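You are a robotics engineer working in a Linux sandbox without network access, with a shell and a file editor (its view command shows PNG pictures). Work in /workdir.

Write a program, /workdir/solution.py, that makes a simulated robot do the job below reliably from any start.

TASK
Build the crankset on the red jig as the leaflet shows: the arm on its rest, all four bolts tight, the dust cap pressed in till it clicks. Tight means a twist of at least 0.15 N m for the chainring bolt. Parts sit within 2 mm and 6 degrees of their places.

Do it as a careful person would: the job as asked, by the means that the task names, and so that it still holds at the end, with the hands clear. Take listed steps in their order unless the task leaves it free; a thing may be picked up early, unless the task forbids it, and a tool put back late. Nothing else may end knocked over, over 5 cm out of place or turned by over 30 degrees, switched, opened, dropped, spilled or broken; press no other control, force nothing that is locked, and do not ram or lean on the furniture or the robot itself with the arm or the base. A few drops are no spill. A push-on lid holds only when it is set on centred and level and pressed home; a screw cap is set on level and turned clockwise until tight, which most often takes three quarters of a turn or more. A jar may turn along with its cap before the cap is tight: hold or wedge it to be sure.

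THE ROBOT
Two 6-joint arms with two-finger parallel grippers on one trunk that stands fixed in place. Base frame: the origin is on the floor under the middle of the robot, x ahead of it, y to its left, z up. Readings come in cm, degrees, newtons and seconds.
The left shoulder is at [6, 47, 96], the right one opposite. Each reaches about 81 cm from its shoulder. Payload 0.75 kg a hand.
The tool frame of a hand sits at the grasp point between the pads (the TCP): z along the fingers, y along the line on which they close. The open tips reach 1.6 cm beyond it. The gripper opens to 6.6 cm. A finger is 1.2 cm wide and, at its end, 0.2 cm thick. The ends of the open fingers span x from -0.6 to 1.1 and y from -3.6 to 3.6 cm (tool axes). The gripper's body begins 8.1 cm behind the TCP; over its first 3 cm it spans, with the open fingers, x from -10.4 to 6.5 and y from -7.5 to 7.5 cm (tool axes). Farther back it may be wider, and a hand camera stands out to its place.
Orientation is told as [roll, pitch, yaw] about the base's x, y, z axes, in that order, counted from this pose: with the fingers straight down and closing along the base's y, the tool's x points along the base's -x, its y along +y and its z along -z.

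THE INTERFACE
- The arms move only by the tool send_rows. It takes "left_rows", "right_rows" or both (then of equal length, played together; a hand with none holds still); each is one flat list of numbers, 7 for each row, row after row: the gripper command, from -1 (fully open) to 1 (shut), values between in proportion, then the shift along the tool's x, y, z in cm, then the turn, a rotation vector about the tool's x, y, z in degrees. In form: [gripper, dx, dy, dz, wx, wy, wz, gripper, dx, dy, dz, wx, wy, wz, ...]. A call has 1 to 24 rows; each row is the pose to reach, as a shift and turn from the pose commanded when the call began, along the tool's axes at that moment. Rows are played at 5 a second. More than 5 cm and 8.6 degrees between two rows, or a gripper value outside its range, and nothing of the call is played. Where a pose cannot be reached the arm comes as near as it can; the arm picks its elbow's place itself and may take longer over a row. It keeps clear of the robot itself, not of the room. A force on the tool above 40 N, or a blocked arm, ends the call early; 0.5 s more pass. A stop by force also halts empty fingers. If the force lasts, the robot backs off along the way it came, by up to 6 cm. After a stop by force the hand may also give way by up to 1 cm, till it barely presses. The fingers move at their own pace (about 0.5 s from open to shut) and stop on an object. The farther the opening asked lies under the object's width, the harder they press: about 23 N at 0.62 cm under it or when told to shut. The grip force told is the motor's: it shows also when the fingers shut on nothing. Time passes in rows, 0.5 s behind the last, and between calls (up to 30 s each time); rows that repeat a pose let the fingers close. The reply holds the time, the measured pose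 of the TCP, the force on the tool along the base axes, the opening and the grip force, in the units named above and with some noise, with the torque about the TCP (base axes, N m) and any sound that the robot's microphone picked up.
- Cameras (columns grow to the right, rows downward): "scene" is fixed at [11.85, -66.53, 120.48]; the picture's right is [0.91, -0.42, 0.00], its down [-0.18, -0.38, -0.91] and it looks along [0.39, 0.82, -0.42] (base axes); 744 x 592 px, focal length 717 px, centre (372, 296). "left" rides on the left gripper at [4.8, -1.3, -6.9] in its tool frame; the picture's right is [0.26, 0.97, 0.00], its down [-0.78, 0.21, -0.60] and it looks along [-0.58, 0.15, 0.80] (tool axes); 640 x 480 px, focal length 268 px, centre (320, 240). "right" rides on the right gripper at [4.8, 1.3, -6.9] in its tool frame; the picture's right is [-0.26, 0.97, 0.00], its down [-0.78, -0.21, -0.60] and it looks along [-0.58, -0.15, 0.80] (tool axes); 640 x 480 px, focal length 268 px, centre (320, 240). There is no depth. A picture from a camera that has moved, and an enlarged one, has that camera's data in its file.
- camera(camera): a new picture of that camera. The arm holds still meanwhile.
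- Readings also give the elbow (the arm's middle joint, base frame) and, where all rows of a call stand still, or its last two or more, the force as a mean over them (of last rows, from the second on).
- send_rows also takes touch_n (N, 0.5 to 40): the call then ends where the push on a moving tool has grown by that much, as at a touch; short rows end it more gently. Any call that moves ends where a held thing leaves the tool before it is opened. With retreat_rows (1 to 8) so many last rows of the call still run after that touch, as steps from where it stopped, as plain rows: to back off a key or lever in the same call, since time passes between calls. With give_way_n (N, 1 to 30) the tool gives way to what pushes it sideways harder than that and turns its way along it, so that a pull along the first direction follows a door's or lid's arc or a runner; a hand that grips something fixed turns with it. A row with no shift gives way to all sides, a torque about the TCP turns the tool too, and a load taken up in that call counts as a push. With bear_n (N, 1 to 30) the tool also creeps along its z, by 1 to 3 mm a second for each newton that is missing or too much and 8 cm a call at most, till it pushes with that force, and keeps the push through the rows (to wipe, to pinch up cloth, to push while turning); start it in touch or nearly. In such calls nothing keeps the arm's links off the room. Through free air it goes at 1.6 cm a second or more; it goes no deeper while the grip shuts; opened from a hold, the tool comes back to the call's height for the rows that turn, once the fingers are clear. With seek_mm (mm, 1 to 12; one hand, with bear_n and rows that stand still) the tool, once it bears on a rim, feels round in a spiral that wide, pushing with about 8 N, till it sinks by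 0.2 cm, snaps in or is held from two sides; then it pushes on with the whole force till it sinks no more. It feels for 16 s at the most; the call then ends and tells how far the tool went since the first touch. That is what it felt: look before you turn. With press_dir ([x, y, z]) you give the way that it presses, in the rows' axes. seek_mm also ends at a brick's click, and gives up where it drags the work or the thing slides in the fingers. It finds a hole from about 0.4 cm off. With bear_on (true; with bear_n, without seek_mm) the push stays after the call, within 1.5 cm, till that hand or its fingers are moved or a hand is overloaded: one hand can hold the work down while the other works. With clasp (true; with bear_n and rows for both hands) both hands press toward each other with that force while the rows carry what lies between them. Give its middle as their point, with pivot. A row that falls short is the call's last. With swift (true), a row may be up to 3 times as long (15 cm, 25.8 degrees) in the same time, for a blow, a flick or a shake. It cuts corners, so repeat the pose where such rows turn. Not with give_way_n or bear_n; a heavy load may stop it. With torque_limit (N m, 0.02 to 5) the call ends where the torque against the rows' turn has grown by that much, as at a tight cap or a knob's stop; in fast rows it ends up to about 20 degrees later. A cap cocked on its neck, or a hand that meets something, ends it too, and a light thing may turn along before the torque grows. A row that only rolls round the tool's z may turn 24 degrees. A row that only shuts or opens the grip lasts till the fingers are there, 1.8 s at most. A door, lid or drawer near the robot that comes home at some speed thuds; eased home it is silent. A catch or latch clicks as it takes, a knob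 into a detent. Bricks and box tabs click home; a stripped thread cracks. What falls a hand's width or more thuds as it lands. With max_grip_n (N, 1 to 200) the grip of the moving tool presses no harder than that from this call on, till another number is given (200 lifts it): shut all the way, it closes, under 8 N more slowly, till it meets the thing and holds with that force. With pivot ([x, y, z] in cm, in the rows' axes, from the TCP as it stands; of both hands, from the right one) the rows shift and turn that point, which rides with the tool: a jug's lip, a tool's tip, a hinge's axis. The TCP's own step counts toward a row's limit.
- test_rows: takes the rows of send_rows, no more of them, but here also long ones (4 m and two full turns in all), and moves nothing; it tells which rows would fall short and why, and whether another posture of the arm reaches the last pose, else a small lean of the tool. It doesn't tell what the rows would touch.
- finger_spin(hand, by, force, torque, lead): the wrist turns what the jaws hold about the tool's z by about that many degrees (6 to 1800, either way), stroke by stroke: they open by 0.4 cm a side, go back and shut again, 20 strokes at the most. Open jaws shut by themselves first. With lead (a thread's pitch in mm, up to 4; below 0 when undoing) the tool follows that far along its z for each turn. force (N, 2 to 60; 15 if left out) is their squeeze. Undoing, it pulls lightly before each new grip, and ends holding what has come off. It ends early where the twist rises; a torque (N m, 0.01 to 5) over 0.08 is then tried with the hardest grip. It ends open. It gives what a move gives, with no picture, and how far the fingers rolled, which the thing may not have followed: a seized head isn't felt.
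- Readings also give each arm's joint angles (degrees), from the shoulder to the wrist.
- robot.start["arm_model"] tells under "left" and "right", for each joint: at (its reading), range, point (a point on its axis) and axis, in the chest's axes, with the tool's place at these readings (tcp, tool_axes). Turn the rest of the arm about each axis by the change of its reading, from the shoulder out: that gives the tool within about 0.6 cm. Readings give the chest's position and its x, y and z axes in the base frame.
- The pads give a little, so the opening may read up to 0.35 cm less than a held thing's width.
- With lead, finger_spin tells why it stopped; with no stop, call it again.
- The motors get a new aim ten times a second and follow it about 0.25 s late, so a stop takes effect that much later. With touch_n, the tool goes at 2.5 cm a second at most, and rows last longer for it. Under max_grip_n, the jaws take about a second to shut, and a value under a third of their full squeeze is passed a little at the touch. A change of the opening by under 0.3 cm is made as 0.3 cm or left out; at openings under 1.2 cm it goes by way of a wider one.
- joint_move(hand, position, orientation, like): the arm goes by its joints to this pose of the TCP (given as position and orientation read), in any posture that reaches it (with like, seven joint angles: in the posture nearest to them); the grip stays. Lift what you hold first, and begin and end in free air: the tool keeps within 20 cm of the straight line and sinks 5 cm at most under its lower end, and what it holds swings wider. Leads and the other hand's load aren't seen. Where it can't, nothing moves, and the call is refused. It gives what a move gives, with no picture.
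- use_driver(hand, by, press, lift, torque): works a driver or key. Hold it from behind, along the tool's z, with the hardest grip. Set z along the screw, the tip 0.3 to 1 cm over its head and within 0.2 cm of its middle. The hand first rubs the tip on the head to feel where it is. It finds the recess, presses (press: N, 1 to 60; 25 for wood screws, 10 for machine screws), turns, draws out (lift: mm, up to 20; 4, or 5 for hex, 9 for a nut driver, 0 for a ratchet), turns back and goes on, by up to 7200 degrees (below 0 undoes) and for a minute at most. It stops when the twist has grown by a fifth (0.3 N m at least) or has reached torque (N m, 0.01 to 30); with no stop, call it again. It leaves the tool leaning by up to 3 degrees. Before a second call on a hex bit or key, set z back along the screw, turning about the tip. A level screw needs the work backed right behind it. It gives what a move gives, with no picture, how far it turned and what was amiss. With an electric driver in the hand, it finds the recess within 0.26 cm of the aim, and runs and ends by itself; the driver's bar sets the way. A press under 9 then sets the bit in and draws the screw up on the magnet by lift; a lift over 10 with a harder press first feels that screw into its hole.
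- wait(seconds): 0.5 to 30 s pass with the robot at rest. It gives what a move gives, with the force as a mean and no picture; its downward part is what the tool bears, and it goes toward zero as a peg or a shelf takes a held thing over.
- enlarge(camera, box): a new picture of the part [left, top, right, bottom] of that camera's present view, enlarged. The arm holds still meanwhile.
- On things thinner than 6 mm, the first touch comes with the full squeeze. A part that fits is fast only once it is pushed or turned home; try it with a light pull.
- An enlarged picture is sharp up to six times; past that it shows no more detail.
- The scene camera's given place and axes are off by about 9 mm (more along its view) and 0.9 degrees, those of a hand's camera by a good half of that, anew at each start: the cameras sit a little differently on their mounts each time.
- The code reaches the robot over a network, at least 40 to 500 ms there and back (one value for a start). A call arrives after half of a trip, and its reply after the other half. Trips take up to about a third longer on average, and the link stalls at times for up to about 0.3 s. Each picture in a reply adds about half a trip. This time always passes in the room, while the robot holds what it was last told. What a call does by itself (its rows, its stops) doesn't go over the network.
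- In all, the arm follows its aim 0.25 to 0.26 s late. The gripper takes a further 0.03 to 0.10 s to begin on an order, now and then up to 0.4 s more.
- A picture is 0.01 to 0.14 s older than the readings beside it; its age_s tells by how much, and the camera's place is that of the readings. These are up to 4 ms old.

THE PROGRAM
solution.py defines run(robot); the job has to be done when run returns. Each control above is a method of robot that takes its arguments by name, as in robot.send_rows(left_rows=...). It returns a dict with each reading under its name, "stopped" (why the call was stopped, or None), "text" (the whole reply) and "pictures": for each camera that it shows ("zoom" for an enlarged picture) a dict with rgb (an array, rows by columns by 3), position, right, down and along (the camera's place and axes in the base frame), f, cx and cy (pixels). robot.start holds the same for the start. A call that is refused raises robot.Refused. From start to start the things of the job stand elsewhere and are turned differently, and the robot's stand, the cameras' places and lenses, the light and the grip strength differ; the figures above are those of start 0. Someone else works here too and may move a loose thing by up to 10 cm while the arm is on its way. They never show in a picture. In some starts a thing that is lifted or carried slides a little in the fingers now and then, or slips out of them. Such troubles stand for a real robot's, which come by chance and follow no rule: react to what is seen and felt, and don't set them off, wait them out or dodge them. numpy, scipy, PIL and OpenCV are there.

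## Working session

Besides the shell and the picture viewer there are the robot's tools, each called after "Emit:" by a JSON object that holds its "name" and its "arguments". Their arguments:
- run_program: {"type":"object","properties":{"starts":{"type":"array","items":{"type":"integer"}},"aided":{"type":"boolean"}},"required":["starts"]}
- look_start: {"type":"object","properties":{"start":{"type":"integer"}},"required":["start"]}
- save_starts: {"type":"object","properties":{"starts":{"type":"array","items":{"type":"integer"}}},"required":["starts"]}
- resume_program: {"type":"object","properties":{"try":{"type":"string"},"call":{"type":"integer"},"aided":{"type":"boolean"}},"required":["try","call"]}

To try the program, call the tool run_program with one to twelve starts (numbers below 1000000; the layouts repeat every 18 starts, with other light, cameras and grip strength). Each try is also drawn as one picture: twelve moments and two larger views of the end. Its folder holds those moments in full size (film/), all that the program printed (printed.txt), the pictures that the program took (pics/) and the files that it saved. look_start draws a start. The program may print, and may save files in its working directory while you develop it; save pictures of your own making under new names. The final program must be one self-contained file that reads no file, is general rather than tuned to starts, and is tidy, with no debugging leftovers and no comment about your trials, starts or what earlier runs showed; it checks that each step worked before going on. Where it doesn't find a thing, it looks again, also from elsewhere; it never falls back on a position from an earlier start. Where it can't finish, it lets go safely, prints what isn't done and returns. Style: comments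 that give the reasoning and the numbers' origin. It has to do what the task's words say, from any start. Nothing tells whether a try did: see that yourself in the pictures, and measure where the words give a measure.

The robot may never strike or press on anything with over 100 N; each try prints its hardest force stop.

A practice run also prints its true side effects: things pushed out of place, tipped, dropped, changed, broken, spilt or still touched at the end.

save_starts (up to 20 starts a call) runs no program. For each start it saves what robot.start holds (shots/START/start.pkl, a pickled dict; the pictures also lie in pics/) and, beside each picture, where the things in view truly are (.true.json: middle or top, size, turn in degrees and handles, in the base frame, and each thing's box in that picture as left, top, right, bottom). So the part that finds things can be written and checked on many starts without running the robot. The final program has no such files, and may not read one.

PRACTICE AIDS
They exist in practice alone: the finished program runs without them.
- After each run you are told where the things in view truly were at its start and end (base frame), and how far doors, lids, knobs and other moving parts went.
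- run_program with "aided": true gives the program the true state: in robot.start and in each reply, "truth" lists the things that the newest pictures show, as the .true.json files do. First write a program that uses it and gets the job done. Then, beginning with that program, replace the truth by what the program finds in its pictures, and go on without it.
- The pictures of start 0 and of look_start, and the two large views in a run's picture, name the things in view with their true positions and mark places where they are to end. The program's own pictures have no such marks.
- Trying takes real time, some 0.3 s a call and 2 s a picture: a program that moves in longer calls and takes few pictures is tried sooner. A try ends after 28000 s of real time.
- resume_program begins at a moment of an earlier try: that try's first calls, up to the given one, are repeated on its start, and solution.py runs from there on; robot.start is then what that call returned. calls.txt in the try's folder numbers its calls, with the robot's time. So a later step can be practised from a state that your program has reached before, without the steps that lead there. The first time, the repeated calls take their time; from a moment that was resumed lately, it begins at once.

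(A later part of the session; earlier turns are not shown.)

```bash
cd /workdir; cat src/k_job.py src/z_run.py; cat dev/main.py dev/log.py dev/mk.sh dev/e17.py
```

```text
# ---------------------------------------------------------------------------------------------
# The job, in the leaflet's order.
# ---------------------------------------------------------------------------------------------

TRIES = 7
TIGHT = 0.15  # N m, as the task asks
THREAD_PITCH = 0.125
THREAD_START = 0.26  # a bolt drops this far into its nut before the thread takes it
THREAD_LENGTH = NUT_TOP - THREAD_START - BOLT_SEAT
CAP_SEAT = CRANK_SEAT + HUB_TOP - PLUG_LENGTH

# Where loose parts may lie, and from where to look for them, in the crank board's frame.
LOOSE_ZONE = np.array([(-11, -2, 0, 36, 17.5, 0, 0, 0)])
STATIONS = ([("right", x, y) for x, y in ((-10, -10), (10, -10), (-26, -9), (13, 4), (-22, 7))]
            + [("left", x, y) for x, y in ((-26, -10), (-38, -6), (-24, 7))])


class Job(Mechanic):
    def __init__(self, robot):
        super().__init__(robot)
        self.jig = self.hole_angles = None

    def steps(self):
        """(what, whether later steps depend on it, method, arguments)."""
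        def four(text, step, vital=True):
            return [(f"{text} {i + 1}", vital, step, i) for i in range(4)]

        bolts = zip(four("bolt", self.fit_bolt), four("running down bolt", self.run_down))
        return ([("finding the jig and the crank board", True, self.get_bearings),
                 ("finding the sleeve nuts and the dust cap", True, self.survey)]
                + four("sleeve nut", self.fit_nut)
                + [("finding the chainrings", True, self.find_rings),
                   ("small chainring", True, self.fit_plate, SMALL_RING, POST_TOP)]
                + four("spacer", self.fit_spacer)
                + [("large chainring", True, self.fit_plate, LARGE_RING, LARGE_RING_SEAT),
                   ("crank", True, self.fit_plate, CRANK, CRANK_SEAT)]
                + [step for pair in bolts for step in pair]
                + [("taking the hex key", False, self.take_key),
                   ("handing the hex key over", False, self.fetch_key)]
                + four("proving the twist with the hex key on bolt", self.tighten, False)
                + [("handing the hex key back", True, self.key_to_right),
                   ("putting the hex key away", True, self.return_key),
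                   ("dust cap", True, self.fit_cap), ("pressing the dust cap in", True, self.press_cap)])

    def of_kind(self, kind):
        return [part for part in self.parts if part.kind.upright is kind]

    def hole(self, i, level):
        """The i-th post, farthest first, at a height over the table; x points outward."""
        return self.jig @ turn(2, self.hole_angles[i]) @ shift(5.2, 0, level)

    def place_jig(self, pose):
        """Enter the jig where it is seen, with all that is on it."""
        pose = flat(*pose[:2, 3], TABLE, yaw_of(pose))
        for part in self.parts:
            if part.fitted:
                part.pose = pose @ inv(self.jig) @ part.pose
        self.jig = pose
        self.furnish("jig", pose, JIG_BLOCKS)

    def find_jig(self):
        """The jig stands loose, and may have been pushed."""
        arm = self.left
        view = arm.look() if arm.load else self.look_from(arm, apply(self.jig, (4, 0, 3)), 14)
        if self.of_kind(CRANK)[0].fitted:
            found = find(view, crank_shape, raised(self.jig, CRANK_SEAT), (0.7, 0.7, 0.1, 0.2, 0.2, 3),
                         count=1500)
        else:
            found = find_slab(view, redness, jig_shape, PLATE, PLATE_TOP, self.jig, 1.5, 0.1)
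        show("jig", view, (crank_shape if self.of_kind(CRANK)[0].fitted else jig_shape, found.pose))  # DEV
        dbg("  jig", found.share, to_steps(inv(self.jig) @ found.pose))  # DEV
        if found.share > 0.3:
            self.place_jig(found.pose)

    def get_bearings(self):
        left, right = self.arms
        for arm in self.arms:
            arm.anchor()
        if self.jig is None:
            self.place_jig(self.learn_arm(left, redness, jig_shape, PLATE, PLATE_TOP, JIG_BLOCKS,
                                          JIG_SIGHTS))
        self.hole_angles = sorted(HOLE_ANGLES, key=lambda a: -norm(apply(self.jig, polar(5.2, a)) - left.base))
        board = self.learn_arm(right, woodness, board_shape, BOARD, BOARD_TOP, BOARD_BLOCKS,
                               BOARD_SIGHTS)
        self.furnish("board", board, BOARD_BLOCKS)
        # Each arm's own frame may be a cm off; the jig, seen by both, brings them together.
        end = np.array([14.0, 0.0, PLATE_TOP])
        view = self.look_from(right, apply(self.jig, end), 24)
        found = find_slab(view, redness, jig_shape, PLATE, PLATE_TOP, self.jig, 1.2, 0.1)
        gap = (apply(self.jig, end) - apply(found.pose, end)) * (1, 1, 0) * (found.share > 0.25)
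        show("cross", view, (jig_shape, found.pose))  # DEV
        dbg("  cross", found.share, apply(self.jig, end) - apply(found.pose, end), yaw_of(self.jig) - yaw_of(found.pose))  # DEV
        right.base, self.board = right.base + gap, shift(*gap) @ board
        self.furnish("board", self.board, BOARD_BLOCKS)
        self.parts = [Part(kind, self.board @ place) for kind, places in
                      ((SPACER, SPACER_PEGS), (BOLT, BOLT_CUPS), (CRANK, [CRANK_STAND]))
                      for place in places]

    def survey(self):
        def missing():
            return [kind for kind, count in ((NUT, 4), (CAP, 1)) if len(self.of_kind(kind)) < count]

        zone = placed(self.board, LOOSE_ZONE)[0]
        views = [(station, swing) for swing in (0, 45, -45) for station in STATIONS]
        for i, ((side, x, y), swing) in enumerate(views):
            if i >= 3 and not missing():  # the first three also show where the table is bare
                self.parts.sort(key=lambda part: norm(part.pose[:3, 3] - self.left.base))
                return
            try:
                view = self.look_from(getattr(self, side), apply(self.board, (x, y, 0)), 17, swing)
            except Unreachable:
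                continue
            show("over", view)  # DEV
            self.map_table(view)
            for part in self.small_parts(view, missing(), zone) if missing() else ():
                if part.kind.upright in missing():
                    self.parts.append(part)
                if not missing():
                    break
        if missing():
            raise Unreachable(f"a {missing()[0].name} is nowhere to be seen")

    def find_rings(self):
        """Their board lies beyond the jig's left end, the small ring first."""
        small = Part(SMALL_RING, self.jig @ shift(-20, -3, RING_STAND))
        self.search(small, 11)
        large = Part(LARGE_RING, shift(*polar(-RING_SPACING, yaw_of(self.jig))) @ small.pose)
        self.search(large, 9)
        x, y, _ = small.pose[:3, 3] - large.pose[:3, 3]
        middle = (small.pose[:2, 3] + large.pose[:2, 3]) / 2
        self.furnish("rings", flat(*middle, TABLE, np.degrees(np.arctan2(y, x))),
                     RING_BOARD_BLOCKS)
        self.parts += [small, large]

    def fit_part(self, part, goal, entry, landmark, place, **options):
        """Fetch a part, put it in its place, and look that it is there."""
        arm = self.left
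        if part.lost:
            self.search(part)
        for _ in range(3):
            if part.kind is not part.kind.upright:
                self.stand_up(part)
        if part.kind is not part.kind.upright:
            raise Mishap(f"the {part.kind.name} still lies on its side")
        self.bring_in_reach(part, goal)
        goal = self.pick(arm, part, goal)
        tapper = self.insert(arm, goal, entry, landmark, place, **options)
        if entry > 0.35:
            depth = tapper.play([tapper.level(d, 1) for d in np.linspace(0.5, entry + 0.1, 3)])[2]
            dbg("  seat", depth, entry)  # DEV
        arm.relax()
        self.let_go(arm)
        part.pose = goal
        found = self.sight(arm, part, 0.4)
        if found.share < 0.3:  # its neighbours hide some of it
            part.lost = True
            raise Mishap(f"the {part.kind.name} has not stayed in its place")
        if found.share > GOOD_SHARE and norm(found.pose[:3, 3] - goal[:3, 3]) > 0.3 + 0.3 * (part.kind is CAP):
            part.pose = found.pose
            raise Mishap(f"the {part.kind.name} is not seated")
        part.fitted = True

    def fit_nut(self, i):
        post = flat(*self.hole(i, POST_TOP)[:3, 3], yaw_of(self.jig))
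        self.fit_part(self.of_kind(NUT)[i], post @ flat(0, 0, -FLANGE, 30), FLANGE, post_shape, post)

    def fit_spacer(self, i):
        self.fit_part(self.of_kind(SPACER)[i], self.hole(i, SPACER_SEAT), NUT_TOP - SPACER_SEAT,
                      lambda eye: barrel_shape(eye, SPACER_SEAT - NUT_SEAT), self.hole(i, NUT_SEAT))

    def fit_plate(self, kind, level):
        """A ring or the crank goes over all four nuts; the crank would hide them from the camera."""
        self.fit_part(self.of_kind(kind)[0], raised(self.jig, level), NUT_TOP - level,
                      stack_shape(level), self.jig, aside=(-2.2 * (kind is CRANK), 0, 0))

    def fit_bolt(self, i):
        """Once in, a bolt must not be lifted, as its nut would come along; so it feels its depth."""
        ledge = self.hole(i, 0)[:3, :3] @ (0.75, 0, SPIDER_TOP - NUT_TOP)
        self.fit_part(self.of_kind(BOLT)[i], self.hole(i, NUT_TOP - THREAD_START), THREAD_START,
                      lobe_shape, self.hole(i, NUT_SEAT), ledge=ledge)

    def fit_cap(self):
        self.left.heard_click = False
        self.fit_part(self.of_kind(CAP)[0], raised(self.jig, CAP_SEAT + 0.3), 0.3, hub_shape,
                      raised(self.jig, CRANK_SEAT))

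    def best_stroke(self, part, poses):
        """The lean, and the headings from which and to which the fingers turn a bolt."""
        cost, options = self.grasp_costs(self.left, part, poses, gap=1.0).max(0), []
        for span in (30, 50, 70, 100, 150):  # a swift row turns by 25 degrees at most
            worst = np.max([np.roll(cost, -k, 0) for k in range(span // HEADING_STEP + 1)], 0)
            i, j = np.unravel_index(np.argmin(worst), worst.shape)
            options.append((worst[i, j] + 150 / span, LEANS[j], HEADINGS[i] + span, HEADINGS[i]))
        if not np.isfinite(min(options)[0]):
            raise Unreachable("the fingers have no room to turn a bolt")
        return min(options)[1:]

    def run_down(self, i):
        """Turn a bolt with the fingers till it is seated, and as tight as they get it."""
        arm, part, seat = self.left, self.of_kind(BOLT)[i], self.hole(i, BOLT_SEAT)
        lean, first, last = self.best_stroke(part, np.array([raised(seat, THREAD_LENGTH), seat]))
        span, opening = first - last, BOLT.width + 1.0
        dbg("  strokes", lean, span)  # DEV

        def hand(heading, height=0.0):
            # The fingers' ends go to the head's very foot, since they creep up as they turn.
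            return raised(seat, height) @ grasp_at(SHANK_LENGTH * UP, heading, lean)

        def head():
            """The bolt's pose, seen from above; pictures put it some 0.1 cm too high."""
            arm.travel(self.room(), raised(hand(first - span / 2), 3.8), opening=opening)
            view = arm.zoom(ball(apply(seat, 1.7 * UP), 1.7))
            found = max((find(view, head_shape, raised(seat, z), (0.12, 0.12, 0.15, 0.1, 0.1, 0.01))
                         for z in (0.1, 0.45, 0.8)), key=lambda f: f.share)
            show("head", view, (head_shape, found.pose))  # DEV
            dbg("  head", found.share, to_steps(inv(seat) @ found.pose))  # DEV
            if found.share < GOOD_SHARE:
                raise Mishap("a bolt's head is not to be seen")
            return found.pose

        def strokes(heights):
            """The wrist trails the fingers by about a row, so it rests that long at either end.
            A gentle grip (some 9 N) slips on a seated head without shoving the jig."""
            rows, forth = [], np.linspace(first, last, int(np.ceil(span / 25)) + 1)
            for height, lower in zip(heights, [*heights[1:], 0]):
                rows += [(h, height, 0.9) for h in (*forth[1:], last)]
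                rows += [(h, lower, opening) for h in (*forth[-2::-1], first)]
            aims, _ = arm.commands([hand(h, height) for h, height, _ in rows])
            arm.send(aims, [row[2] for row in rows], swift=True)

        def wring(**options):
            """One slow stroke with the hardest grip; tells whether it was stopped."""
            arm.grip(0)
            try:
                arm.send(arm.commands([hand(h) for h in np.linspace(first, max(last, first - 40), 9)])[0],
                         **options)
            except Mishap:
                if "torque" not in arm.reply["stopped"]:
                    raise
            stopped = arm.reply["stopped"]
            dbg("  wring", bool(stopped), arm.width, arm.reply["left_grip_force"], np.dot(arm.reply["left_ft_torque"], arm.tool[:3, 2]), wrap(yaw_of(arm.tool) - yaw_of(hand(first))), arm.miss(hand(first), TIP)[:3], TRUTH(seat[:3, 3]))  # DEV
            arm.grip(opening)
            arm.go(hand(first), free=False)
            return bool(stopped)

        before = head()
        height = np.clip(before[2, 3] - seat[2, 3] - 0.1, 0, THREAD_LENGTH)
        seat = flat(*before[:2, 3], seat[2, 3], yaw_of(seat))
        arm.go(raised(hand(first, height), 2.5), hand(first, height), pace=2.5)
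        strokes(np.arange(height, 0, -THREAD_PITCH * (span - 6) / 360))  # some 6 degrees are lost
        for _ in range(8):
            if wring(torque_limit=0.06):  # a free bolt takes next to nothing
                break
            strokes([0] * (200 // span))
        wring()
        arm.go(raised(arm.tool, 2.5), free=False)
        arm.anchor()
        part.pose = head()
        if part.pose[2, 3] - seat[2, 3] > 0.3:
            raise Mishap("a bolt has not gone all the way down")
        if norm(part.pose[:2, 3] - self.hole(i, 0)[:2, 3]) > 0.25:
            self.find_jig()
            part.pose = self.hole(i, part.pose[2, 3] - TABLE)

    def fetch_key(self):
        self.key_to_left([self.hole(i, BOLT_SEAT + BOLT_LENGTH)[:3, 3] for i in range(4)])

    def tighten(self, i):
        if not self.left.load:
            raise Unreachable("the hex key is not at hand")
        self.seat_key(self.of_kind(BOLT)[i])
        twist = self.twist_key()
        if twist < TIGHT + 0.07:
            raise Mishap(f"a bolt has taken only {twist:.2f} N m")

    def press_cap(self):
        """Shut fingers press on the cap's middle, harder each time, till it clicks."""
        arm, part = self.left, self.of_kind(CAP)[0]
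        grasp, _ = self.plan(arm, part, part.pose)
        arm.travel(self.room(), raised(part.pose @ grasp, 3.5), opening=CAP.width + GAP)
        found = self.sight(arm, part, 0.5)
        target = raised(found.pose @ grasp, CAP_HEIGHT - 0.68 + 0.1)
        arm.go(raised(target, 1.5), opening=0.0)
        for force in (8, 14, 20, 26):
            if arm.heard_click:
                break
            arm.go(raised(target, 0.6), target, pace=1.0, free=False)
            arm.settle(target, (0.15, 0.2))
            arm.bear_down(force)
            dbg("  pressed", force, arm.miss(target, TIP), arm.reply["text"][-150:] if arm.heard_click else "")  # DEV
        arm.go(raised(target, 3.0), free=False)
        arm.grip(CAP.width + GAP)
        self.sight(arm, part, 0.5)  # DEV
        if not arm.heard_click:
            raise Mishap("the dust cap has not clicked")

    def recover(self):
        """After a mishap: get the hands clear, and put down whatever they still hold."""
        for arm in self.arms:
            part = arm.load
            if part and not self.holds(arm, part.kind):
                x, y, _ = place_of(arm.tool @ arm.held)
                part.pose, part.lost, arm.load = flat(x, y, part.pose[2, 3]), True, None
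            if arm.load and part.kind is KEY:
                continue  # it has to go back into its holder
            if not arm.load:
                arm.grip(min(6.6, max(arm.opening, arm.width + 0.8, 2.0)))
            if arm.tool[2, 3] < TABLE + 20:
                arm.go(raised(arm.tool, 3.0), pace=1.5, free=False)
            arm.anchor()
            if arm.load and part.kind.small:
                spots, cost = self.spots(part, [arm])
                goals = spots[:, None] @ np.array([turn(2, a) for a in range(0, 360, 30)])
                cost = cost[:, None] + arm.strain(goals @ inv(arm.held))
                self.set_down(arm, goals[np.unravel_index(np.argmin(cost), cost.shape)])
            elif arm.load:
                self.set_down(arm, part.pose)

    def persist(self, step, *arguments):
        for attempt in range(TRIES):
            try:
                if attempt:
                    at_jig = self.parts and norm((self.left.tool - self.jig)[:2, 3]) < 11
                    self.recover()
                    if at_jig:
                        self.find_jig()
                return step(*arguments)
            except Mishap as mishap:
                if isinstance(mishap, Unreachable) or attempt == TRIES - 1:
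                    raise
                print(f"Trying again: {mishap}.")
                dbg("MISHAP", mishap)  # DEV

    def withdraw(self):
        """Empty hands, away from the work."""
        for action in (self.recover, lambda: self.park(self.left), lambda: self.park(self.right)):
            try:
                self.persist(action)
            except Mishap as mishap:
                print(f"While withdrawing: {mishap}.")


def run(robot):
    job = Job(robot)
    steps, undone = job.steps(), []
    for i, (text, vital, *step) in enumerate(steps):
        try:
            job.persist(*step)
        except Mishap as mishap:
            print(f"Giving up on {text}: {mishap}.")
            undone += [later[0] for later in steps[i:]] if vital else [text]
            if vital:
                break
    job.withdraw()
    print("Not done: " + "; ".join(undone) + "." if undone else "The crankset is built.")
import traceback
KINDS=[f for k in(NUT,SPACER,BOLT,CAP,SMALL_RING,LARGE_RING,CRANK,KEY) for f in k.forms]
class Pk(pickle.Pickler):
    def persistent_id(s,o):
        if isinstance(o,Kind): return ('k',KINDS.index(o))
        if isinstance(o,Log): return ('r',0)
        if isinstance(o,dict) and 'left_position' in o: return ('y',0)
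        for c in (Job,Arm,Part):
            if o is c: return ('c',c.__name__)
class Un(pickle.Unpickler):
    def persistent_load(s,p): return KINDS[p[1]] if p[0]=='k' else ROBOT if p[0]=='r' else ROBOT.start if p[0]=='y' else globals()[p[1]]
def run(robot):
    robot=Log(robot); first=0
    try:
        job=Job(robot)
        if RESUME: job,first=Un(open(RESUME,'rb')).load()
        steps=job.steps(); i=first
        try:
            for i in ORDER(job,steps,first):
                Pk(open('ck%02d_%d.pkl'%(i,robot.n),'wb')).dump((job,i)); dbg('==',i,steps[i][0]); robot.save()
                try: job.persist(*steps[i][2:])
                except Mishap as e:
                    if steps[i][1]: raise
                    print('SKIP',steps[i][0],e); dbg('SKIP',e)
            print('DONE')
        except Mishap as e: print('GIVE UP at',steps[i][0],e); dbg('GIVE UP',e)
        job.withdraw(); dbg('END')
    except Exception: print(traceback.format_exc()[-900:])
    finally: robot.save()
def ORDER(job,steps,first): return range(first,len(steps))
RESUME=None
import pickle, time
np.set_printoptions(precision=2,suppress=True,linewidth=170)
def light(r):
    r=dict(r); r['pictures']={c:{**p,'rgb':cv2.imencode('.jpg',np.ascontiguousarray(p['rgb']),[cv2.IMWRITE_JPEG_QUALITY,97,cv2.IMWRITE_JPEG_SAMPLING_FACTOR,0x111111])[1]} for c,p in r.get('pictures',{}).items()}; return r
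class Log:
    def __init__(s,robot):
        s.r=robot; s.f=open('log.pk','wb'); pickle.dump(('start',{},light(robot.start)),s.f); s.start=robot.start; s.Refused=robot.Refused; s.last=robot.start; s.notes=[]; s.truth=robot.start.get('truth'); s.n=0
        global ROBOT; ROBOT=s
    def __getattr__(s,n):
        f=getattr(s.r,n)
        def g(**k):
            r=f(**k); pickle.dump((n,k,light(r)),s.f); s.f.flush(); s.n+=1
            if 'left_position' in r: s.last=r
            if r.get('truth'): s.truth=r['truth']
            return r
        return g
    def things(s,name): return [t for t in s.truth or () if t['name']==name]
    def nearest(s,name,p): return min(s.things(name),key=lambda t:norm(np.array(t['centre'])-p),default=None)
    def save(s):
        pickle.dump(s.notes,open('notes.pkl','wb'))
_D=open('dbg.txt','w')
def dbg(*a): print('[%d %.0f %.0fm]'%(ROBOT.n,ROBOT.last['time'],(time.time()-T0)/60),*[round(float(x),3) if isinstance(x,(float,np.floating)) else x for x in a],file=_D,flush=True)
def TRUTH(p):
    return [(t['yaw'],t['tilt'],t['foot_top_z'][0]) for t in (ROBOT.nearest(n,p) for n in('chainring bolt','sleeve nut','t-handle hex key')) if t and norm((np.array(t['centre'])-p)[:2])<2]
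T0=time.time()
def canvas(v,gamma=.7):
    return (255*(np.ascontiguousarray(v.rgb[...,::-1])/255.)**gamma).astype('u1')
def show(name,v,*items):
    im=canvas(v)
    for (shape,pose),col in zip(items,((0,255,255),(255,255,0),(255,0,255),(0,255,0),(0,0,255))*3):
        e=v.edges_of(shape,pose)
        for a in v.pixels(apply(pose,e[:,:3])): cv2.circle(im,(int(a[0]*16),int(a[1]*16)),18,col,-1,cv2.LINE_AA,4)
    cv2.imwrite('v%04d_%s.jpg'%(ROBOT.n,name),im)
    ROBOT.notes.append(('show',name,ROBOT.n,v.arm.side,v.arm.offsets,v.arm.mount,v.arm.gains,[p for s,p in items],v.arm.base))
#!/bin/bash
cd /workdir; cat src/[a-y]_*.py dev/log.py "$@" > solution.py; python3 -m py_compile solution.py
import traceback
TR={}
def seen(*cams):
    TR.clear()
    for c in cams:
        for t in ROBOT.camera(camera=c).get('truth') or (): TR.setdefault(t['name'],[]).append(t)
def T(name,p):
    ts=TR.get(name) or ROBOT.things(name)
    t=min(ts,key=lambda t:norm(np.array(t['centre'])-p),default=None); return (np.array(t['centre']),t['yaw'],t['tilt']) if t else (np.zeros(3),0,0)
def extra(r): return str([l for l in r['text'].split('\n') if l and not l.startswith(('left','right','chest','time','truth'))])[:500]
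KEYN='t-handle hex key'
def refind(H):
    L=H.left; L.travel(H.room(),L.viewpoint(H.room(),apply(H.jig,(3,0,2)),11,0,5),opening=6.6); v=L.look()
    f=find_slab(v,redness,jig_shape,PLATE,PLATE_TOP,H.jig,2.0,.1); show('jig',v,(jig_shape,f.pose)); dbg('jig',f.share,to_steps(inv(H.jig)@f.pose))
    setjig(H,flat(*f.pose[:2,3],TABLE,yaw_of(f.pose)))
def setjig(H,p):
    H.jig=p; H.slabs[1]=placed(p,JIG_BLOCKS[:1])[0]; H.fixtures[1:6]=placed(p,JIG_BLOCKS[2:])
def run(robot):
    robot=Log(robot)
    try:
        H=Job(robot); R,L=H.right,H.left; nuts=robot.things('sleeve nut'); H.get_bearings(); home_jig=H.jig
        d=lambda t:norm(np.array(t['centre'])-L.base); nuts.sort(key=d)
        nut=Part(NUT,flat(*nuts[0]['centre'][:2],74+1.7*(nuts[0]['centre'][2]>75.6))); H.parts.append(nut); H.parts.sort(key=lambda p:norm(p.pose[:3,3]-L.base))
        K=H.board@flat(13.5,5.5,1.7,90); keyp=apply(K,(0,0,6))
        h=0; post=flat(*H.hole(h,POST_TOP)[:3,3],yaw_of(H.jig))
        goal=H.pick(L,nut,post@flat(0,0,-FLANGE,30)); H.insert(L,goal,FLANGE,post_shape,post); L.relax(); H.let_go(L); nut.pose=goal
        part=H.of_kind(BOLT)[0]; goal=H.pick(L,part,H.hole(h,NUT_TOP-.3)); H.insert(L,goal,.3,barrel_shape,H.hole(h,NUT_SEAT)); L.relax(); H.let_go(L); part.pose=goal
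        # drag by the near left post
        old=H.jig; goal=old@flat(-1,-5.5,0,15); p=np.array([-3.68,-3.68,2.3]); g=grasp_at(p,wrap(L.bearing(apply(old,p))-yaw_of(old)),5)
        L.travel(H.room(),raised(old@g,4),opening=3.8); L.go(raised(old@g,1.5),old@g,pace=2); L.settle(old@g,(.2,.2)); L.grip(0); dbg('post',L.width,L.reply['left_contact_force'])
        held=inv(L.tool)@old; end=goal@inv(held); poses=L.route([end],.8); aims,way=L.commands(poses); lead=np.zeros(6)
        for n in range(0,len(poses),3):
            L.send([forward(L.shoulder,backward(L.shoulder,a)+lead) for a in aims[n:n+3]]); e=L.joints_for(poses[n:n+3][-1])-L.q; lead=lead+.5*e*(1,0,1,1,1,1)
            dbg('drag',to_steps(inv(poses[n:n+3][-1]@held)@L.tool@held),lead,L.reply['left_contact_force'])
        L.relax(); est=L.tool@held; L.grip(3.8); L.go(raised(L.tool,4),free=False); dbg('est-goal',to_steps(inv(goal)@est)); setjig(H,flat(*est[:2,3],74,yaw_of(est))); refind(H)
        for q in (nut,part): q.pose=H.jig@inv(old)@q.pose
        L.travel(H.room(),L.viewpoint(H.room(),apply(part.pose,(0,0,1.9)),4))
        f=H.sight(L,part,.4); head=apply(f.pose,(0,0,1.9)); dbg('bolt',T('chainring bolt',head),head,norm((head-L.base)[:2]))
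        H.park(L); H.park(R)
        R.bend=-1; R.anchor(reach_to(np.array([48,-50,104.]),-4,85))
        GR=grasp_at(np.array([-2.3,0,10.45]),0,82); GL=shift(0,0,10.9)@tool_axes(0,0)@shift(0,0,-.7)
        R.go(raised(K@GR,8),raised(K@GR,3.5),opening=3.4); show('keyhover',R.look())
        R.go(raised(K@GR,2),raised(K@GR,1),K@GR,pace=1.5); dbg('at',R.miss(K@GR,TIP))
        R.grip(0); dbg('grip',R.width,R.reply['right_grip_force'])
        home=R.tool; R.go(raised(home,2),raised(home,6),pace=1.2,free=False)
        best=min(((R.strain(P@GR)+L.strain(P@GL),i,P) for i,P in enumerate(flat(x,y,79,a) for x in np.arange(-8,1,2)+H.board[0,3]-3 for y in range(0,16,2) for a in range(20,100,10))),key=lambda x:x[:2]); P=best[2]; dbg('meet',best[0],P[:3,3],yaw_of(P))
        P=meet=raised(best[2],3)
        R.go(raised(home,9),raised(P@GR,4),P@GR); P=R.tool@inv(GR)
        L.go(raised(P@GL,8),raised(P@GL,4),opening=3.6); show('Lhover',L.look())
        L.go(raised(P@GL,2),P@GL,pace=1.5); dbg('L settle',L.settle(P@GL,(.15,.15)))
        L.grip(0); dbg('L grip',L.width); R.grip(3.6); R.go(R.tool@shift(0,0,-2),R.tool@shift(0,0,-7),R.tool@shift(0,0,-13)@turn(1,15),pace=2,free=False); show('Lheld',L.look())
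        for a in (0,90,-90):
            L.go(P@turn(2,a)@GL); show('Rsee%d'%a,R.look()); dbg('held',a,T(KEYN,P[:3,3]),apply(L.tool@inv(GL),(0,0,5.9)),L.width)
        def hand(z): return flat(*head[:2],head[2]+z,L.bearing(head))@GL
        L.go(raised(P@GL,4),hand(3),hand(.7)); L.settle(hand(.7),(.1,.1)); show('Lover',L.look())
        seen('scene','left','right'); k,b=T(KEYN,head),T('chainring bolt',head); dbg('over',k,b,k[0]-b[0])
        for n in range(3):
            t0=L.reply['time']; r=robot.use_driver(hand='left',by=2600,press=10,lift=5,torque=.3); L.take(r); seen('scene','left','right')
            dbg('driver',r['time']-t0,r['stopped'],extra(r),[k for k in r if not k.startswith(('left','right','chest'))],T(KEYN,head),T('chainring bolt',head),L.miss(hand(0),inv(GL)[:3,3]),tilt_of(L.tool@inv(GL)))
            cv2.imwrite('t%d.jpg'%n,np.zeros((2,2),'u1'))
            L.aim=forward(L.shoulder,L.slack(L.q)); L.go(raised(L.tool,1.5),free=False); L.anchor(); show('Lheld',L.look())
            if n<2: L.go(hand(1.5),hand(.5)); L.settle(hand(.5),(.1,.1)); cv2.imwrite('s%d.jpg'%n,np.zeros((2,2),'u1'))
        P=meet; L.go(raised(L.tool,4),raised(P@GL,4),P@GL); P=L.tool@inv(GL)
        R.go(P@GR@shift(0,0,-8),P@GR@shift(0,0,-3)); show('Rsee',R.look()); R.go(P@GR,pace=1.5); dbg('R back',R.miss(P@GR,TIP)); R.grip(0); dbg(R.width)
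        L.grip(3.6); L.go(raised(L.tool,2),raised(L.tool,6),pace=2,free=False); show('keyheld',R.look()); H.park(L)
        R.go(raised(R.tool,4),raised(home,9),raised(home,5.2)); show('keyup',R.look()); seen('scene'); dbg('ret',T(KEYN,keyp),keyp,R.miss(raised(home,5.2),inv(GR)[:3,3]))
        for n in range(4):
            R.go(raised(home,4.8),raised(home,3.6),pace=.4,free=False); m=R.miss(raised(home,3.6),inv(GR)[:3,3]); dbg('tap',m,R.reply['right_contact_force'])
            if m[2]>-.3: break
        R.go(raised(home,.3),pace=1,free=False)
        show('keyheld',R.look()); R.grip(3.6); R.go(R.tool@shift(0,0,-4),free=False); show('end',R.look()); seen('scene'); dbg(T(KEYN,keyp))
        # push back
        at=lambda J,d:J@grasp_at(np.array([5.5,-6.18-d,.45]),90,35)
        L.travel(H.room(),raised(at(H.jig,1.2),2),at(H.jig,1.2),opening=6.6); show('push',L.look()); L.go(at(H.jig,0),at(home_jig,-.5),pace=.8,free=False); dbg('pushed',L.miss(at(home_jig,0),TIP),L.reply['left_contact_force'])
        L.go(L.tool@shift(0,0,-2),free=False); setjig(H,home_jig); refind(H)
    except Mishap as e: dbg('MISHAP',e)
    except Exception: print(traceback.format_exc()[-900:])
    finally: robot.save()
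```

```bash
cd /workdir; cat dev/plan18.py; cat /tmp/st.py; cat /tmp/ly2.py; cat /tmp/ly3.py; cat dev/sub.py; sed -n 1,200p dev/off.py | cut -c1-220
```

```text
"""dry run of the planner on all layouts"""
exec(open('/workdir/dev/off.py').read())
class Fake:
    Refused=Exception; notes=[]
POSTS={k:p for ks,p in (((0,2),(58,26.4)),((1,3),(53,21.4)),((4,),(53,11.4)),((5,),(48,26.4)),((6,12),(48,6.4)),((7,11,13),(48,16.4)),((8,),(63,11.4)),((9,16),(48,11.4)),((10,),(53,6.4)),((14,15,17),(58,21.4))) for k in ks}
def world(k):
    T,B=layout(k); r=Fake(); r.start=pickle.load(open(f'/workdir/shots/{k}/start.pkl','rb')); H=Job(r)
    JY={}
    H.board=B; H.jig=J=flat(*POSTS[k],74,-90)
    H.furnish('jig',J,JIG_BLOCKS); H.furnish('board',B,BOARD_BLOCKS); H.hole_angles=sorted(HOLE_ANGLES,key=lambda a:-norm(apply(J,polar(5.2,a))-H.left.base))
    H.parts=[Part(kind,B@place) for kind,places in((SPACER,SPACER_PEGS),(BOLT,BOLT_CUPS),(CRANK,[CRANK_STAND])) for place in places]
    seen=[]
    for kk in (k,k+18):
        for f in glob.glob(f'/workdir/shots/{kk}/pics/*.true.json'):
            for t in json.load(open(f))['things']:
                if any(t['name']==s['name'] and norm(np.array(t['centre'])-s['centre'])<1 for s in seen): continue
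                seen.append(t)
    for t in seen:
        x,y,z=t['centre']; lv=74+1.7*(z>75.6)
        if t['name']=='sleeve nut': H.parts.append(Part(NUT.forms[t['tilt']>45],flat(x,y,lv,t['yaw'])))
        if t['name']=='dust cap': H.parts.append(Part(CAP,flat(x,y,lv)))
        if 'chainring'==t['name'][6:]: H.parts.append(Part(SMALL_RING if t['name'][0]=='s' else LARGE_RING,flat(x,y,76.9,t['yaw'])))
    s,l=H.of_kind(SMALL_RING)[0],H.of_kind(LARGE_RING)[0]; d=s.pose[:3,3]-l.pose[:3,3]
    H.furnish('rings',flat(*(s.pose+l.pose)[:2,3]/2,74,np.degrees(np.arctan2(d[1],d[0]))),RING_BOARD_BLOCKS)
    g=apply(inv(B),TABLE_GRID.reshape(-1,3)); ok=(g[:,1]>-15)&(g[:,1]<15)&(g[:,0]<28)&(g[:,0]>-50)
    for b in H.slabs[1:]: ok&=~within(b,TABLE_GRID)
    H.bare=ok.reshape(H.bare.shape).astype('u1'); H.parts.sort(key=lambda p:norm(p.pose[:3,3]-H.left.base))
    return H
def dry(k):
    H=world(k); out=[]
    def best(arm,part,goal):
        t=transfers(part.kind,*(H.grasp_costs(arm,part,p) for p in(part.pose,goal))); i=np.unravel_index(np.argmin(t),t.shape); return '%s%.0f/%d'%(arm.side[0],t[i],LEANS[i[2]])
    def move(arm,part,goal): out.append(best(arm,part,goal)+'>'); part.pose=goal
    H.move=move
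    def fit_part(part,goal,*a,**k):
        for _ in range(3):
            if part.kind is not part.kind.upright: out.append('U'); H.stand_up(part)
        H.bring_in_reach(part,goal); out.append(best(H.left,part,goal)+' '); part.pose=H.plan(H.left,part,goal)[1]
    H.fit_part=fit_part
    def tighten(i):
        p=H.of_kind(BOLT)[i]; s=H.hole(i,BOLT_SEAT); l,a,b=H.best_stroke(p,np.array([raised(s,.74),s])); out.append('[%d/%d] '%(a-b,l)); p.pose=s
    for n,_,f,*a in H.steps()[2:-1]:
        if 'finding' in n or 'key' in n: continue
        if n[-1] not in '234' and 'running' not in n: out.append('\n     '*(n[:4] in('bolt',))+n[:2].upper()+':')
        try: (tighten if 'running' in n else f)(*a)
        except (Mishap,IndexError) as e: out.append('XXX ')
    print('%2d'%k,''.join(out),flush=True)
if __name__=='__main__':
    for k in map(int,sys.argv[1:]): t=time.time(); dry(k)
exec(open('/workdir/dev/plan18.py').read().split("def dry")[0])
def exact(w):
    P=[]
    for s in(1,-1):
        for a,b in (((.78,0,1.6),(1.68,.4,-2.5)),((-.15,0,1.6),(-2.3,.594,-4.5)),((.816,.244,1.6),(1.68,1.97,-2.5)),((-.15,.244,1.6),(-1.6,1.97,-2.5))):
            for t in np.linspace(0,1.2,25): x,y,z=np.array(a)+t*(np.array(b)-a); P.append((x,s*(y+w/2),z,0))
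    return np.array(P)
for k in (4,6,10,14,8):
    H=world(k); cr=placed(raised(H.jig,CRANK_SEAT),CRANK.blocks)[:1]; seat=flat(*H.hole(0,BOLT_SEAT)[:3,3])
    print('layout',k,'bearing %.0f dist %.1f'%(H.left.bearing(seat[:3,3]),norm((seat[:3,3]-H.left.base)[:2])))
    hs=np.arange(-120,61,10); print('    ',' '.join('%4d'%h for h in hs))
    for lean in range(10,56,5):
        T=np.array([seat@grasp_at((SHANK_LENGTH+.25)*UP,h,lean) for h in hs]); s=H.left.strain(T,1.0)
        c=np.minimum(clearance(cr,exact(BOLT.width+.7),T),clearance(cr,BODY_BALLS,T)+.3); b=clearance(cr,hand_balls(BOLT.width+.7),T)
        if np.isfinite(s).any(): print('%4d'%lean,' '.join('%4.1f'%x if np.isfinite(y) else '   .' for x,y in zip(c,s)),'| ball-exact %.2f'%np.mean((b-c)[np.isfinite(s)]))
exec(open('/workdir/dev/off.py').read())
ims=[]
for d,i,K,p in (('011_start12',45,NUT,(44.8,-50.2,74)),('011_start6',44,NUT,(30.4,-45.4,74)),('021_start24',31,NUT,(30.4,-45.4,74)),('021_start24',93,NUT,(30.4,-45.4,74)),('012_start12',54,BOLT,None)):
    v=Run(d).view(i)
    if p is None: t=[t for t in v.truth if t['name']=='chainring bolt' and t['tilt']>45][0]; p=(*t['centre'][:2],74+1.7*(t['centre'][2]>75.6))
    t0=time.time(); F=[match(v,f,shift(*p)@shift(.3,-.3),1.0) for f in K.forms]; f=F[1]
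    print(d,i,'%.2f %.2f'%(F[0].share,f.share),f.seen,f.pose[:3,3]-p,round(yaw_of(f.pose)),'%.1fs'%(time.time()-t0))
    ims.append(draw(v,K.forms[1].shape,f.pose,gamma=.7))
ims.append(0*ims[0]); cv2.imwrite('/tmp/a.png',np.vstack([np.hstack(ims[:3]),np.hstack(ims[3:])]))
exec(open('/workdir/dev/off.py').read())
v=Run('012_start12').view(54); print([t for t in v.truth if t['name']=='chainring bolt' and t['tilt']>45])
S=[]
for d in sys.argv[1:]:
    R=Run(d)
    for n in R.shows:
        if n[1]!='speck': continue
        v=R.view(n[2]); p=n[7][0][:3,3]; p=(*p[:2],min((74,75.16,75.7),key=lambda z:abs(z-p[2])))
        F=[match(v,f,shift(*p),1.0) for f in (NUT,NUT.forms[1],BOLT.forms[1])]
        S.append((d[4:],n[2],*[round(f.share,2) for f in F]))
S=sorted(S,key=lambda s:-s[3]); print(len(S)); print(S[:9]); print(sorted(S,key=lambda s:-s[4])[:5]); print('standing',[s[2:] for s in S if s[2]>.5][:30])
def sub(p,*pairs):
    p='/workdir/'+p; s=open(p).read()
    for a,b in zip(pairs[::2],pairs[1::2]):
        assert a in s,a
        s=s.replace(a,b)
    open(p,'w').write(s)
def between(p,a,b,new):
    p='/workdir/'+p; s=open(p).read(); i=s.index(a); j=s.index(b,i) if b else len(s); open(p,'w').write(s[:i]+new+s[j:])
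"""offline harness: loads the modules of src/ and logged pictures"""
import pickle,glob,sys,time,os
for _f in sorted(glob.glob('/workdir/src/[a-y]_*.py')): exec(compile(open(_f).read(),_f,'exec'))
np.set_printoptions(precision=2,suppress=True,linewidth=170)
sys.path.insert(0,'/workdir/dev')
from sheet import sheet
OArm=Model
def loadrun(d):
    arms={s:OArm(s) for s in('left','right')}; V=[]
    for i,(n,k,r) in enumerate(pickle.load(open(d+'/log.pkl','rb'))):
        if 'left_position' in r:
            for s in arms: arms[s].width=r[s+'_width']
        for c,p in r['pictures'].items():
            c2=k.get('camera',c)
            if c2=='scene': continue
            v=View(arms[c2],p); v.zoom=c=='zoom'; v.truth=r.get('truth'); v.call=i; V.append(v)
    return arms,V
def canvas(v,k=1,gamma=1.):
    im=np.ascontiguousarray(v.rgb[...,::-1])
    if gamma!=1: im=(255*(im/255.)**gamma).astype('u1')
    return cv2.resize(im,None,fx=k,fy=k,interpolation=cv2.INTER_CUBIC) if k!=1 else im.copy()
def dots(im,u,k=1,col=(0,255,255),r=12):
    for a in u:
        if np.abs(a).max()<3000: cv2.circle(im,(int(((a[0]+.5)*k-.5)*16),int(((a[1]+.5)*k-.5)*16)),r,col,-1,cv2.LINE_AA,4)
    return im
def draw(v,shape,pose,k=1,im=None,col=(0,255,255),gamma=1.,txt=None):
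    if im is None: im=canvas(v,k,gamma)
    e=v.edges_of(shape,pose); dots(im,v.pixels(apply(pose,e[:,:3])),k,col,16)
    if txt: cv2.putText(im,txt,(5,25),0,.8,(255,255,0),2)
    return im
def top(v,pose,x0,x1,y0,y1,z,s,grid=1):
    X,Y=np.meshgrid(np.arange(x0,x1,1/s),np.arange(y1,y0,-1/s))
    im=sample(canvas(v,1,.7),v.pixels(apply(pose,np.stack([X,Y,0*X+z],-1))),cv2.BORDER_CONSTANT)
    if grid:
        for x in np.arange(np.ceil(x0),x1,grid):
            for y in np.arange(np.ceil(y0),y1,grid): cv2.circle(im,(int(round((x-x0)*s)),int(round((y1-y)*s))),2 if x==0 or y==0 else 1,(255,255,0),-1)
    return im
def fitdims(items,make,dims,keys,rounds=(5,4,3,2,2,2,2),verbose=True):
    """items: [views, pose, spread]; joint GN over poses and dims (make(dims)->shape with fixed point count apart from hiding)"""
    for reach in rounds:
        H=np.eye(len(keys))/.3**2; G=np.zeros(len(keys)); K=[]
        for it in items:
            views,pose,spread=it[:3]
            if len(it)<4: it.append(pose)
            rows=[]
            for v in views:
                eye=apply(inv(pose),v.camera[:3,3]); E=make(dims,eye,False); vis=make(dims,eye,True)
                ok=np.isin(E.view([('',float)]*6)[:,0],vis.view([('',float)]*6)[:,0])&v.shows(apply(pose,E[:,:3]))
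                m=inv(v.camera)@pose; u,n=v.trace(m,E); q,o=v.nearest_edges(u,n,reach); ok&=o
                f=lambda m,E:((v.project(apply(m,E[ok,:3]))-q[ok])*n[ok]).sum(1)
                r=f(m,E); w=1/np.sqrt(max(.5,reach/4)**2+r**2)*min(1,(60/max(1,len(r)))**.5)
                Jp=[(f(m@from_steps(np.eye(6)[i]*1e-3),E)-r)/1e-3 for i in range(6)]; Js=[]
                for k in keys:
                    E2=make({**dims,k:dims[k]+1e-4},eye,False); Js.append((f(m,E2)-r)/1e-4 if len(E2)==len(E) else 0*r)
                rows.append(np.c_[np.array(Jp).T,np.array(Js).T,r]*w[:,None])
            rows.append(np.c_[np.diag(1/np.array(spread)),np.zeros((6,len(keys))),to_steps(inv(it[3])@pose)/spread])
            B=np.vstack(rows); k=np.linalg.lstsq(B[:,:6],B[:,6:],rcond=None)[0]; Z=B[:,6:]-B[:,:6]@k
            H+=Z[:,:-1].T@Z[:,:-1]; G+=Z[:,:-1].T@Z[:,-1]; K.append(k)
        d=-np.linalg.solve(H,G)
        for k,x in zip(keys,d): dims[k]+=x
        for it,k in zip(items,K): it[1]=it[1]@from_steps(-k@np.r_[d,1])
    if verbose: print({k:'%.3f(%.3f)'%(dims[k],s) for k,s in zip(keys,np.sqrt(np.diag(inv(H))))})
    return dims
def survey(k):
    arms,V=loadrun(f'/workdir/runs/004_start{k}'); C=pickle.load(open('/workdir/dev/cal4.pkl','rb')); P={}
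    for s,a in arms.items(): o,a.mount,a.gains,P[s]=C[k,s]; a.set_offsets(o)
    return arms,V,P['left'],P['right']
def truth(v,name): return [t for t in v.truth if t['name']==name]
COL=dict(k=(0,0,0),r=(0,0,255),g=(0,160,0),b=(255,0,0),m=(255,0,255),c=(200,200,0),y=(0,180,220))
def plot(series,xl,yl,w=260,h=240,step=None,title='',line=False):
    im=np.full((h,w,3),255,'u1'); f=lambda x,y:(int((x-xl[0])/(xl[1]-xl[0])*w),int((yl[1]-y)/(yl[1]-yl[0])*h))
    step=step or (yl[1]-yl[0])/8
    for y in np.arange(np.ceil(yl[0]/step)*step,yl[1],step):
        cv2.line(im,f(xl[0],y),f(xl[1],y),(120,)*3 if abs(y)<1e-9 else (220,)*3); cv2.putText(im,'%g'%round(y,3),f(xl[0],y),0,.33,(0,0,0))
    cv2.line(im,f(0,yl[0]),f(0,yl[1]),(120,)*3); cv2.rectangle(im,(0,0),(w-1,h-1),(0,0,0)); cv2.putText(im,title,(40,12),0,.4,(0,0,0))
    for X,Y,c in series:
        P=[f(x,np.clip(y,*yl)) for x,y in zip(X,Y)]
        for p in P: cv2.circle(im,p,2,COL[c],-1)
        if line: cv2.polylines(im,[np.array(P)],False,COL[c])
    return im
def loadlog(d):
    f=open(d+'/log.pk','rb'); out=[]
    while True:
        try: out.append(pickle.load(f))
        except Exception: return out
class Run:
    """pictures of a run by call number, with the arms' calibration as noted by show()"""
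    def __init__(s,d):
        d=d if d.startswith('/') else '/workdir/runs/'+d
        s.log=loadlog(d); s.notes=pickle.load(open(d+'/notes.pkl','rb')); s.shows=[n for n in s.notes if n[0]=='show']; s.arms={k:Model(k) for k in('left','right')}
        for n in s.shows: a=s.arms[n[3]]; a.set_offsets(n[4]); a.mount,a.gains=n[5],n[6]; a.base=n[8] if len(n)>8 else a.base
        s.pics=[i for i,(n,k,r) in enumerate(s.log) if r['pictures']]
    def view(s,i,side=None):
        n,k,r=s.log[i]; side=side or k['camera']; p=dict(r['pictures'].get(side) or r['pictures']['zoom']); p['rgb']=cv2.imdecode(p['rgb'],1)
        a=s.arms[side]; a.width=next(x[2][side+'_width'] for x in s.log[i::-1] if side+'_width' in x[2])
        v=View(a,p); v.truth=r.get('truth'); v.call=i; return v
def dbg(*a): pass
def show(*a): pass
import json
def layout(k):
    T=json.load(open(f'/workdir/shots/{k}/pics/000_scene.true.json'))['things']
    b=np.array([t['centre'] for t in T if t['name']=='chainring bolt']); s=np.array([t['centre'] for t in T if t['name']=='chainring spacer']); c=[t for t in T if t['name']=='crank'][0]
    d=s[np.argmin(s[:,1])]-s[np.argmax(s[:,1])]; yaw=np.degrees(np.arctan2(d[1],d[0]))
    B=flat(*b.mean(0)[:2],74,yaw)@shift(12.1,5.7); return T,B
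JIGS={0:(58.2,27),1:(52.8,21.5),2:(57.7,27.8),3:(53.6,22.5),4:(53,12),5:(47.1,27.6),6:(49.6,6),7:(47.3,15.5),8:(63,11.4),9:(49.6,11.7),10:(53.3,6.5),11:(48.6,16.8),12:(48.2,5),13:(49.4,17.2),14:(58.8,20.8),15:(59.2,21.8)
def overview(k):
    R=Run(f'020_start{k}'); T,_=layout(k); O=[n for n in R.shows if n[1]=='over']
    return R,T,O[0][7][0],O[-1][7][0]
S20=(20,21,22,24,26,27,28,29,30,33,34,35)
```

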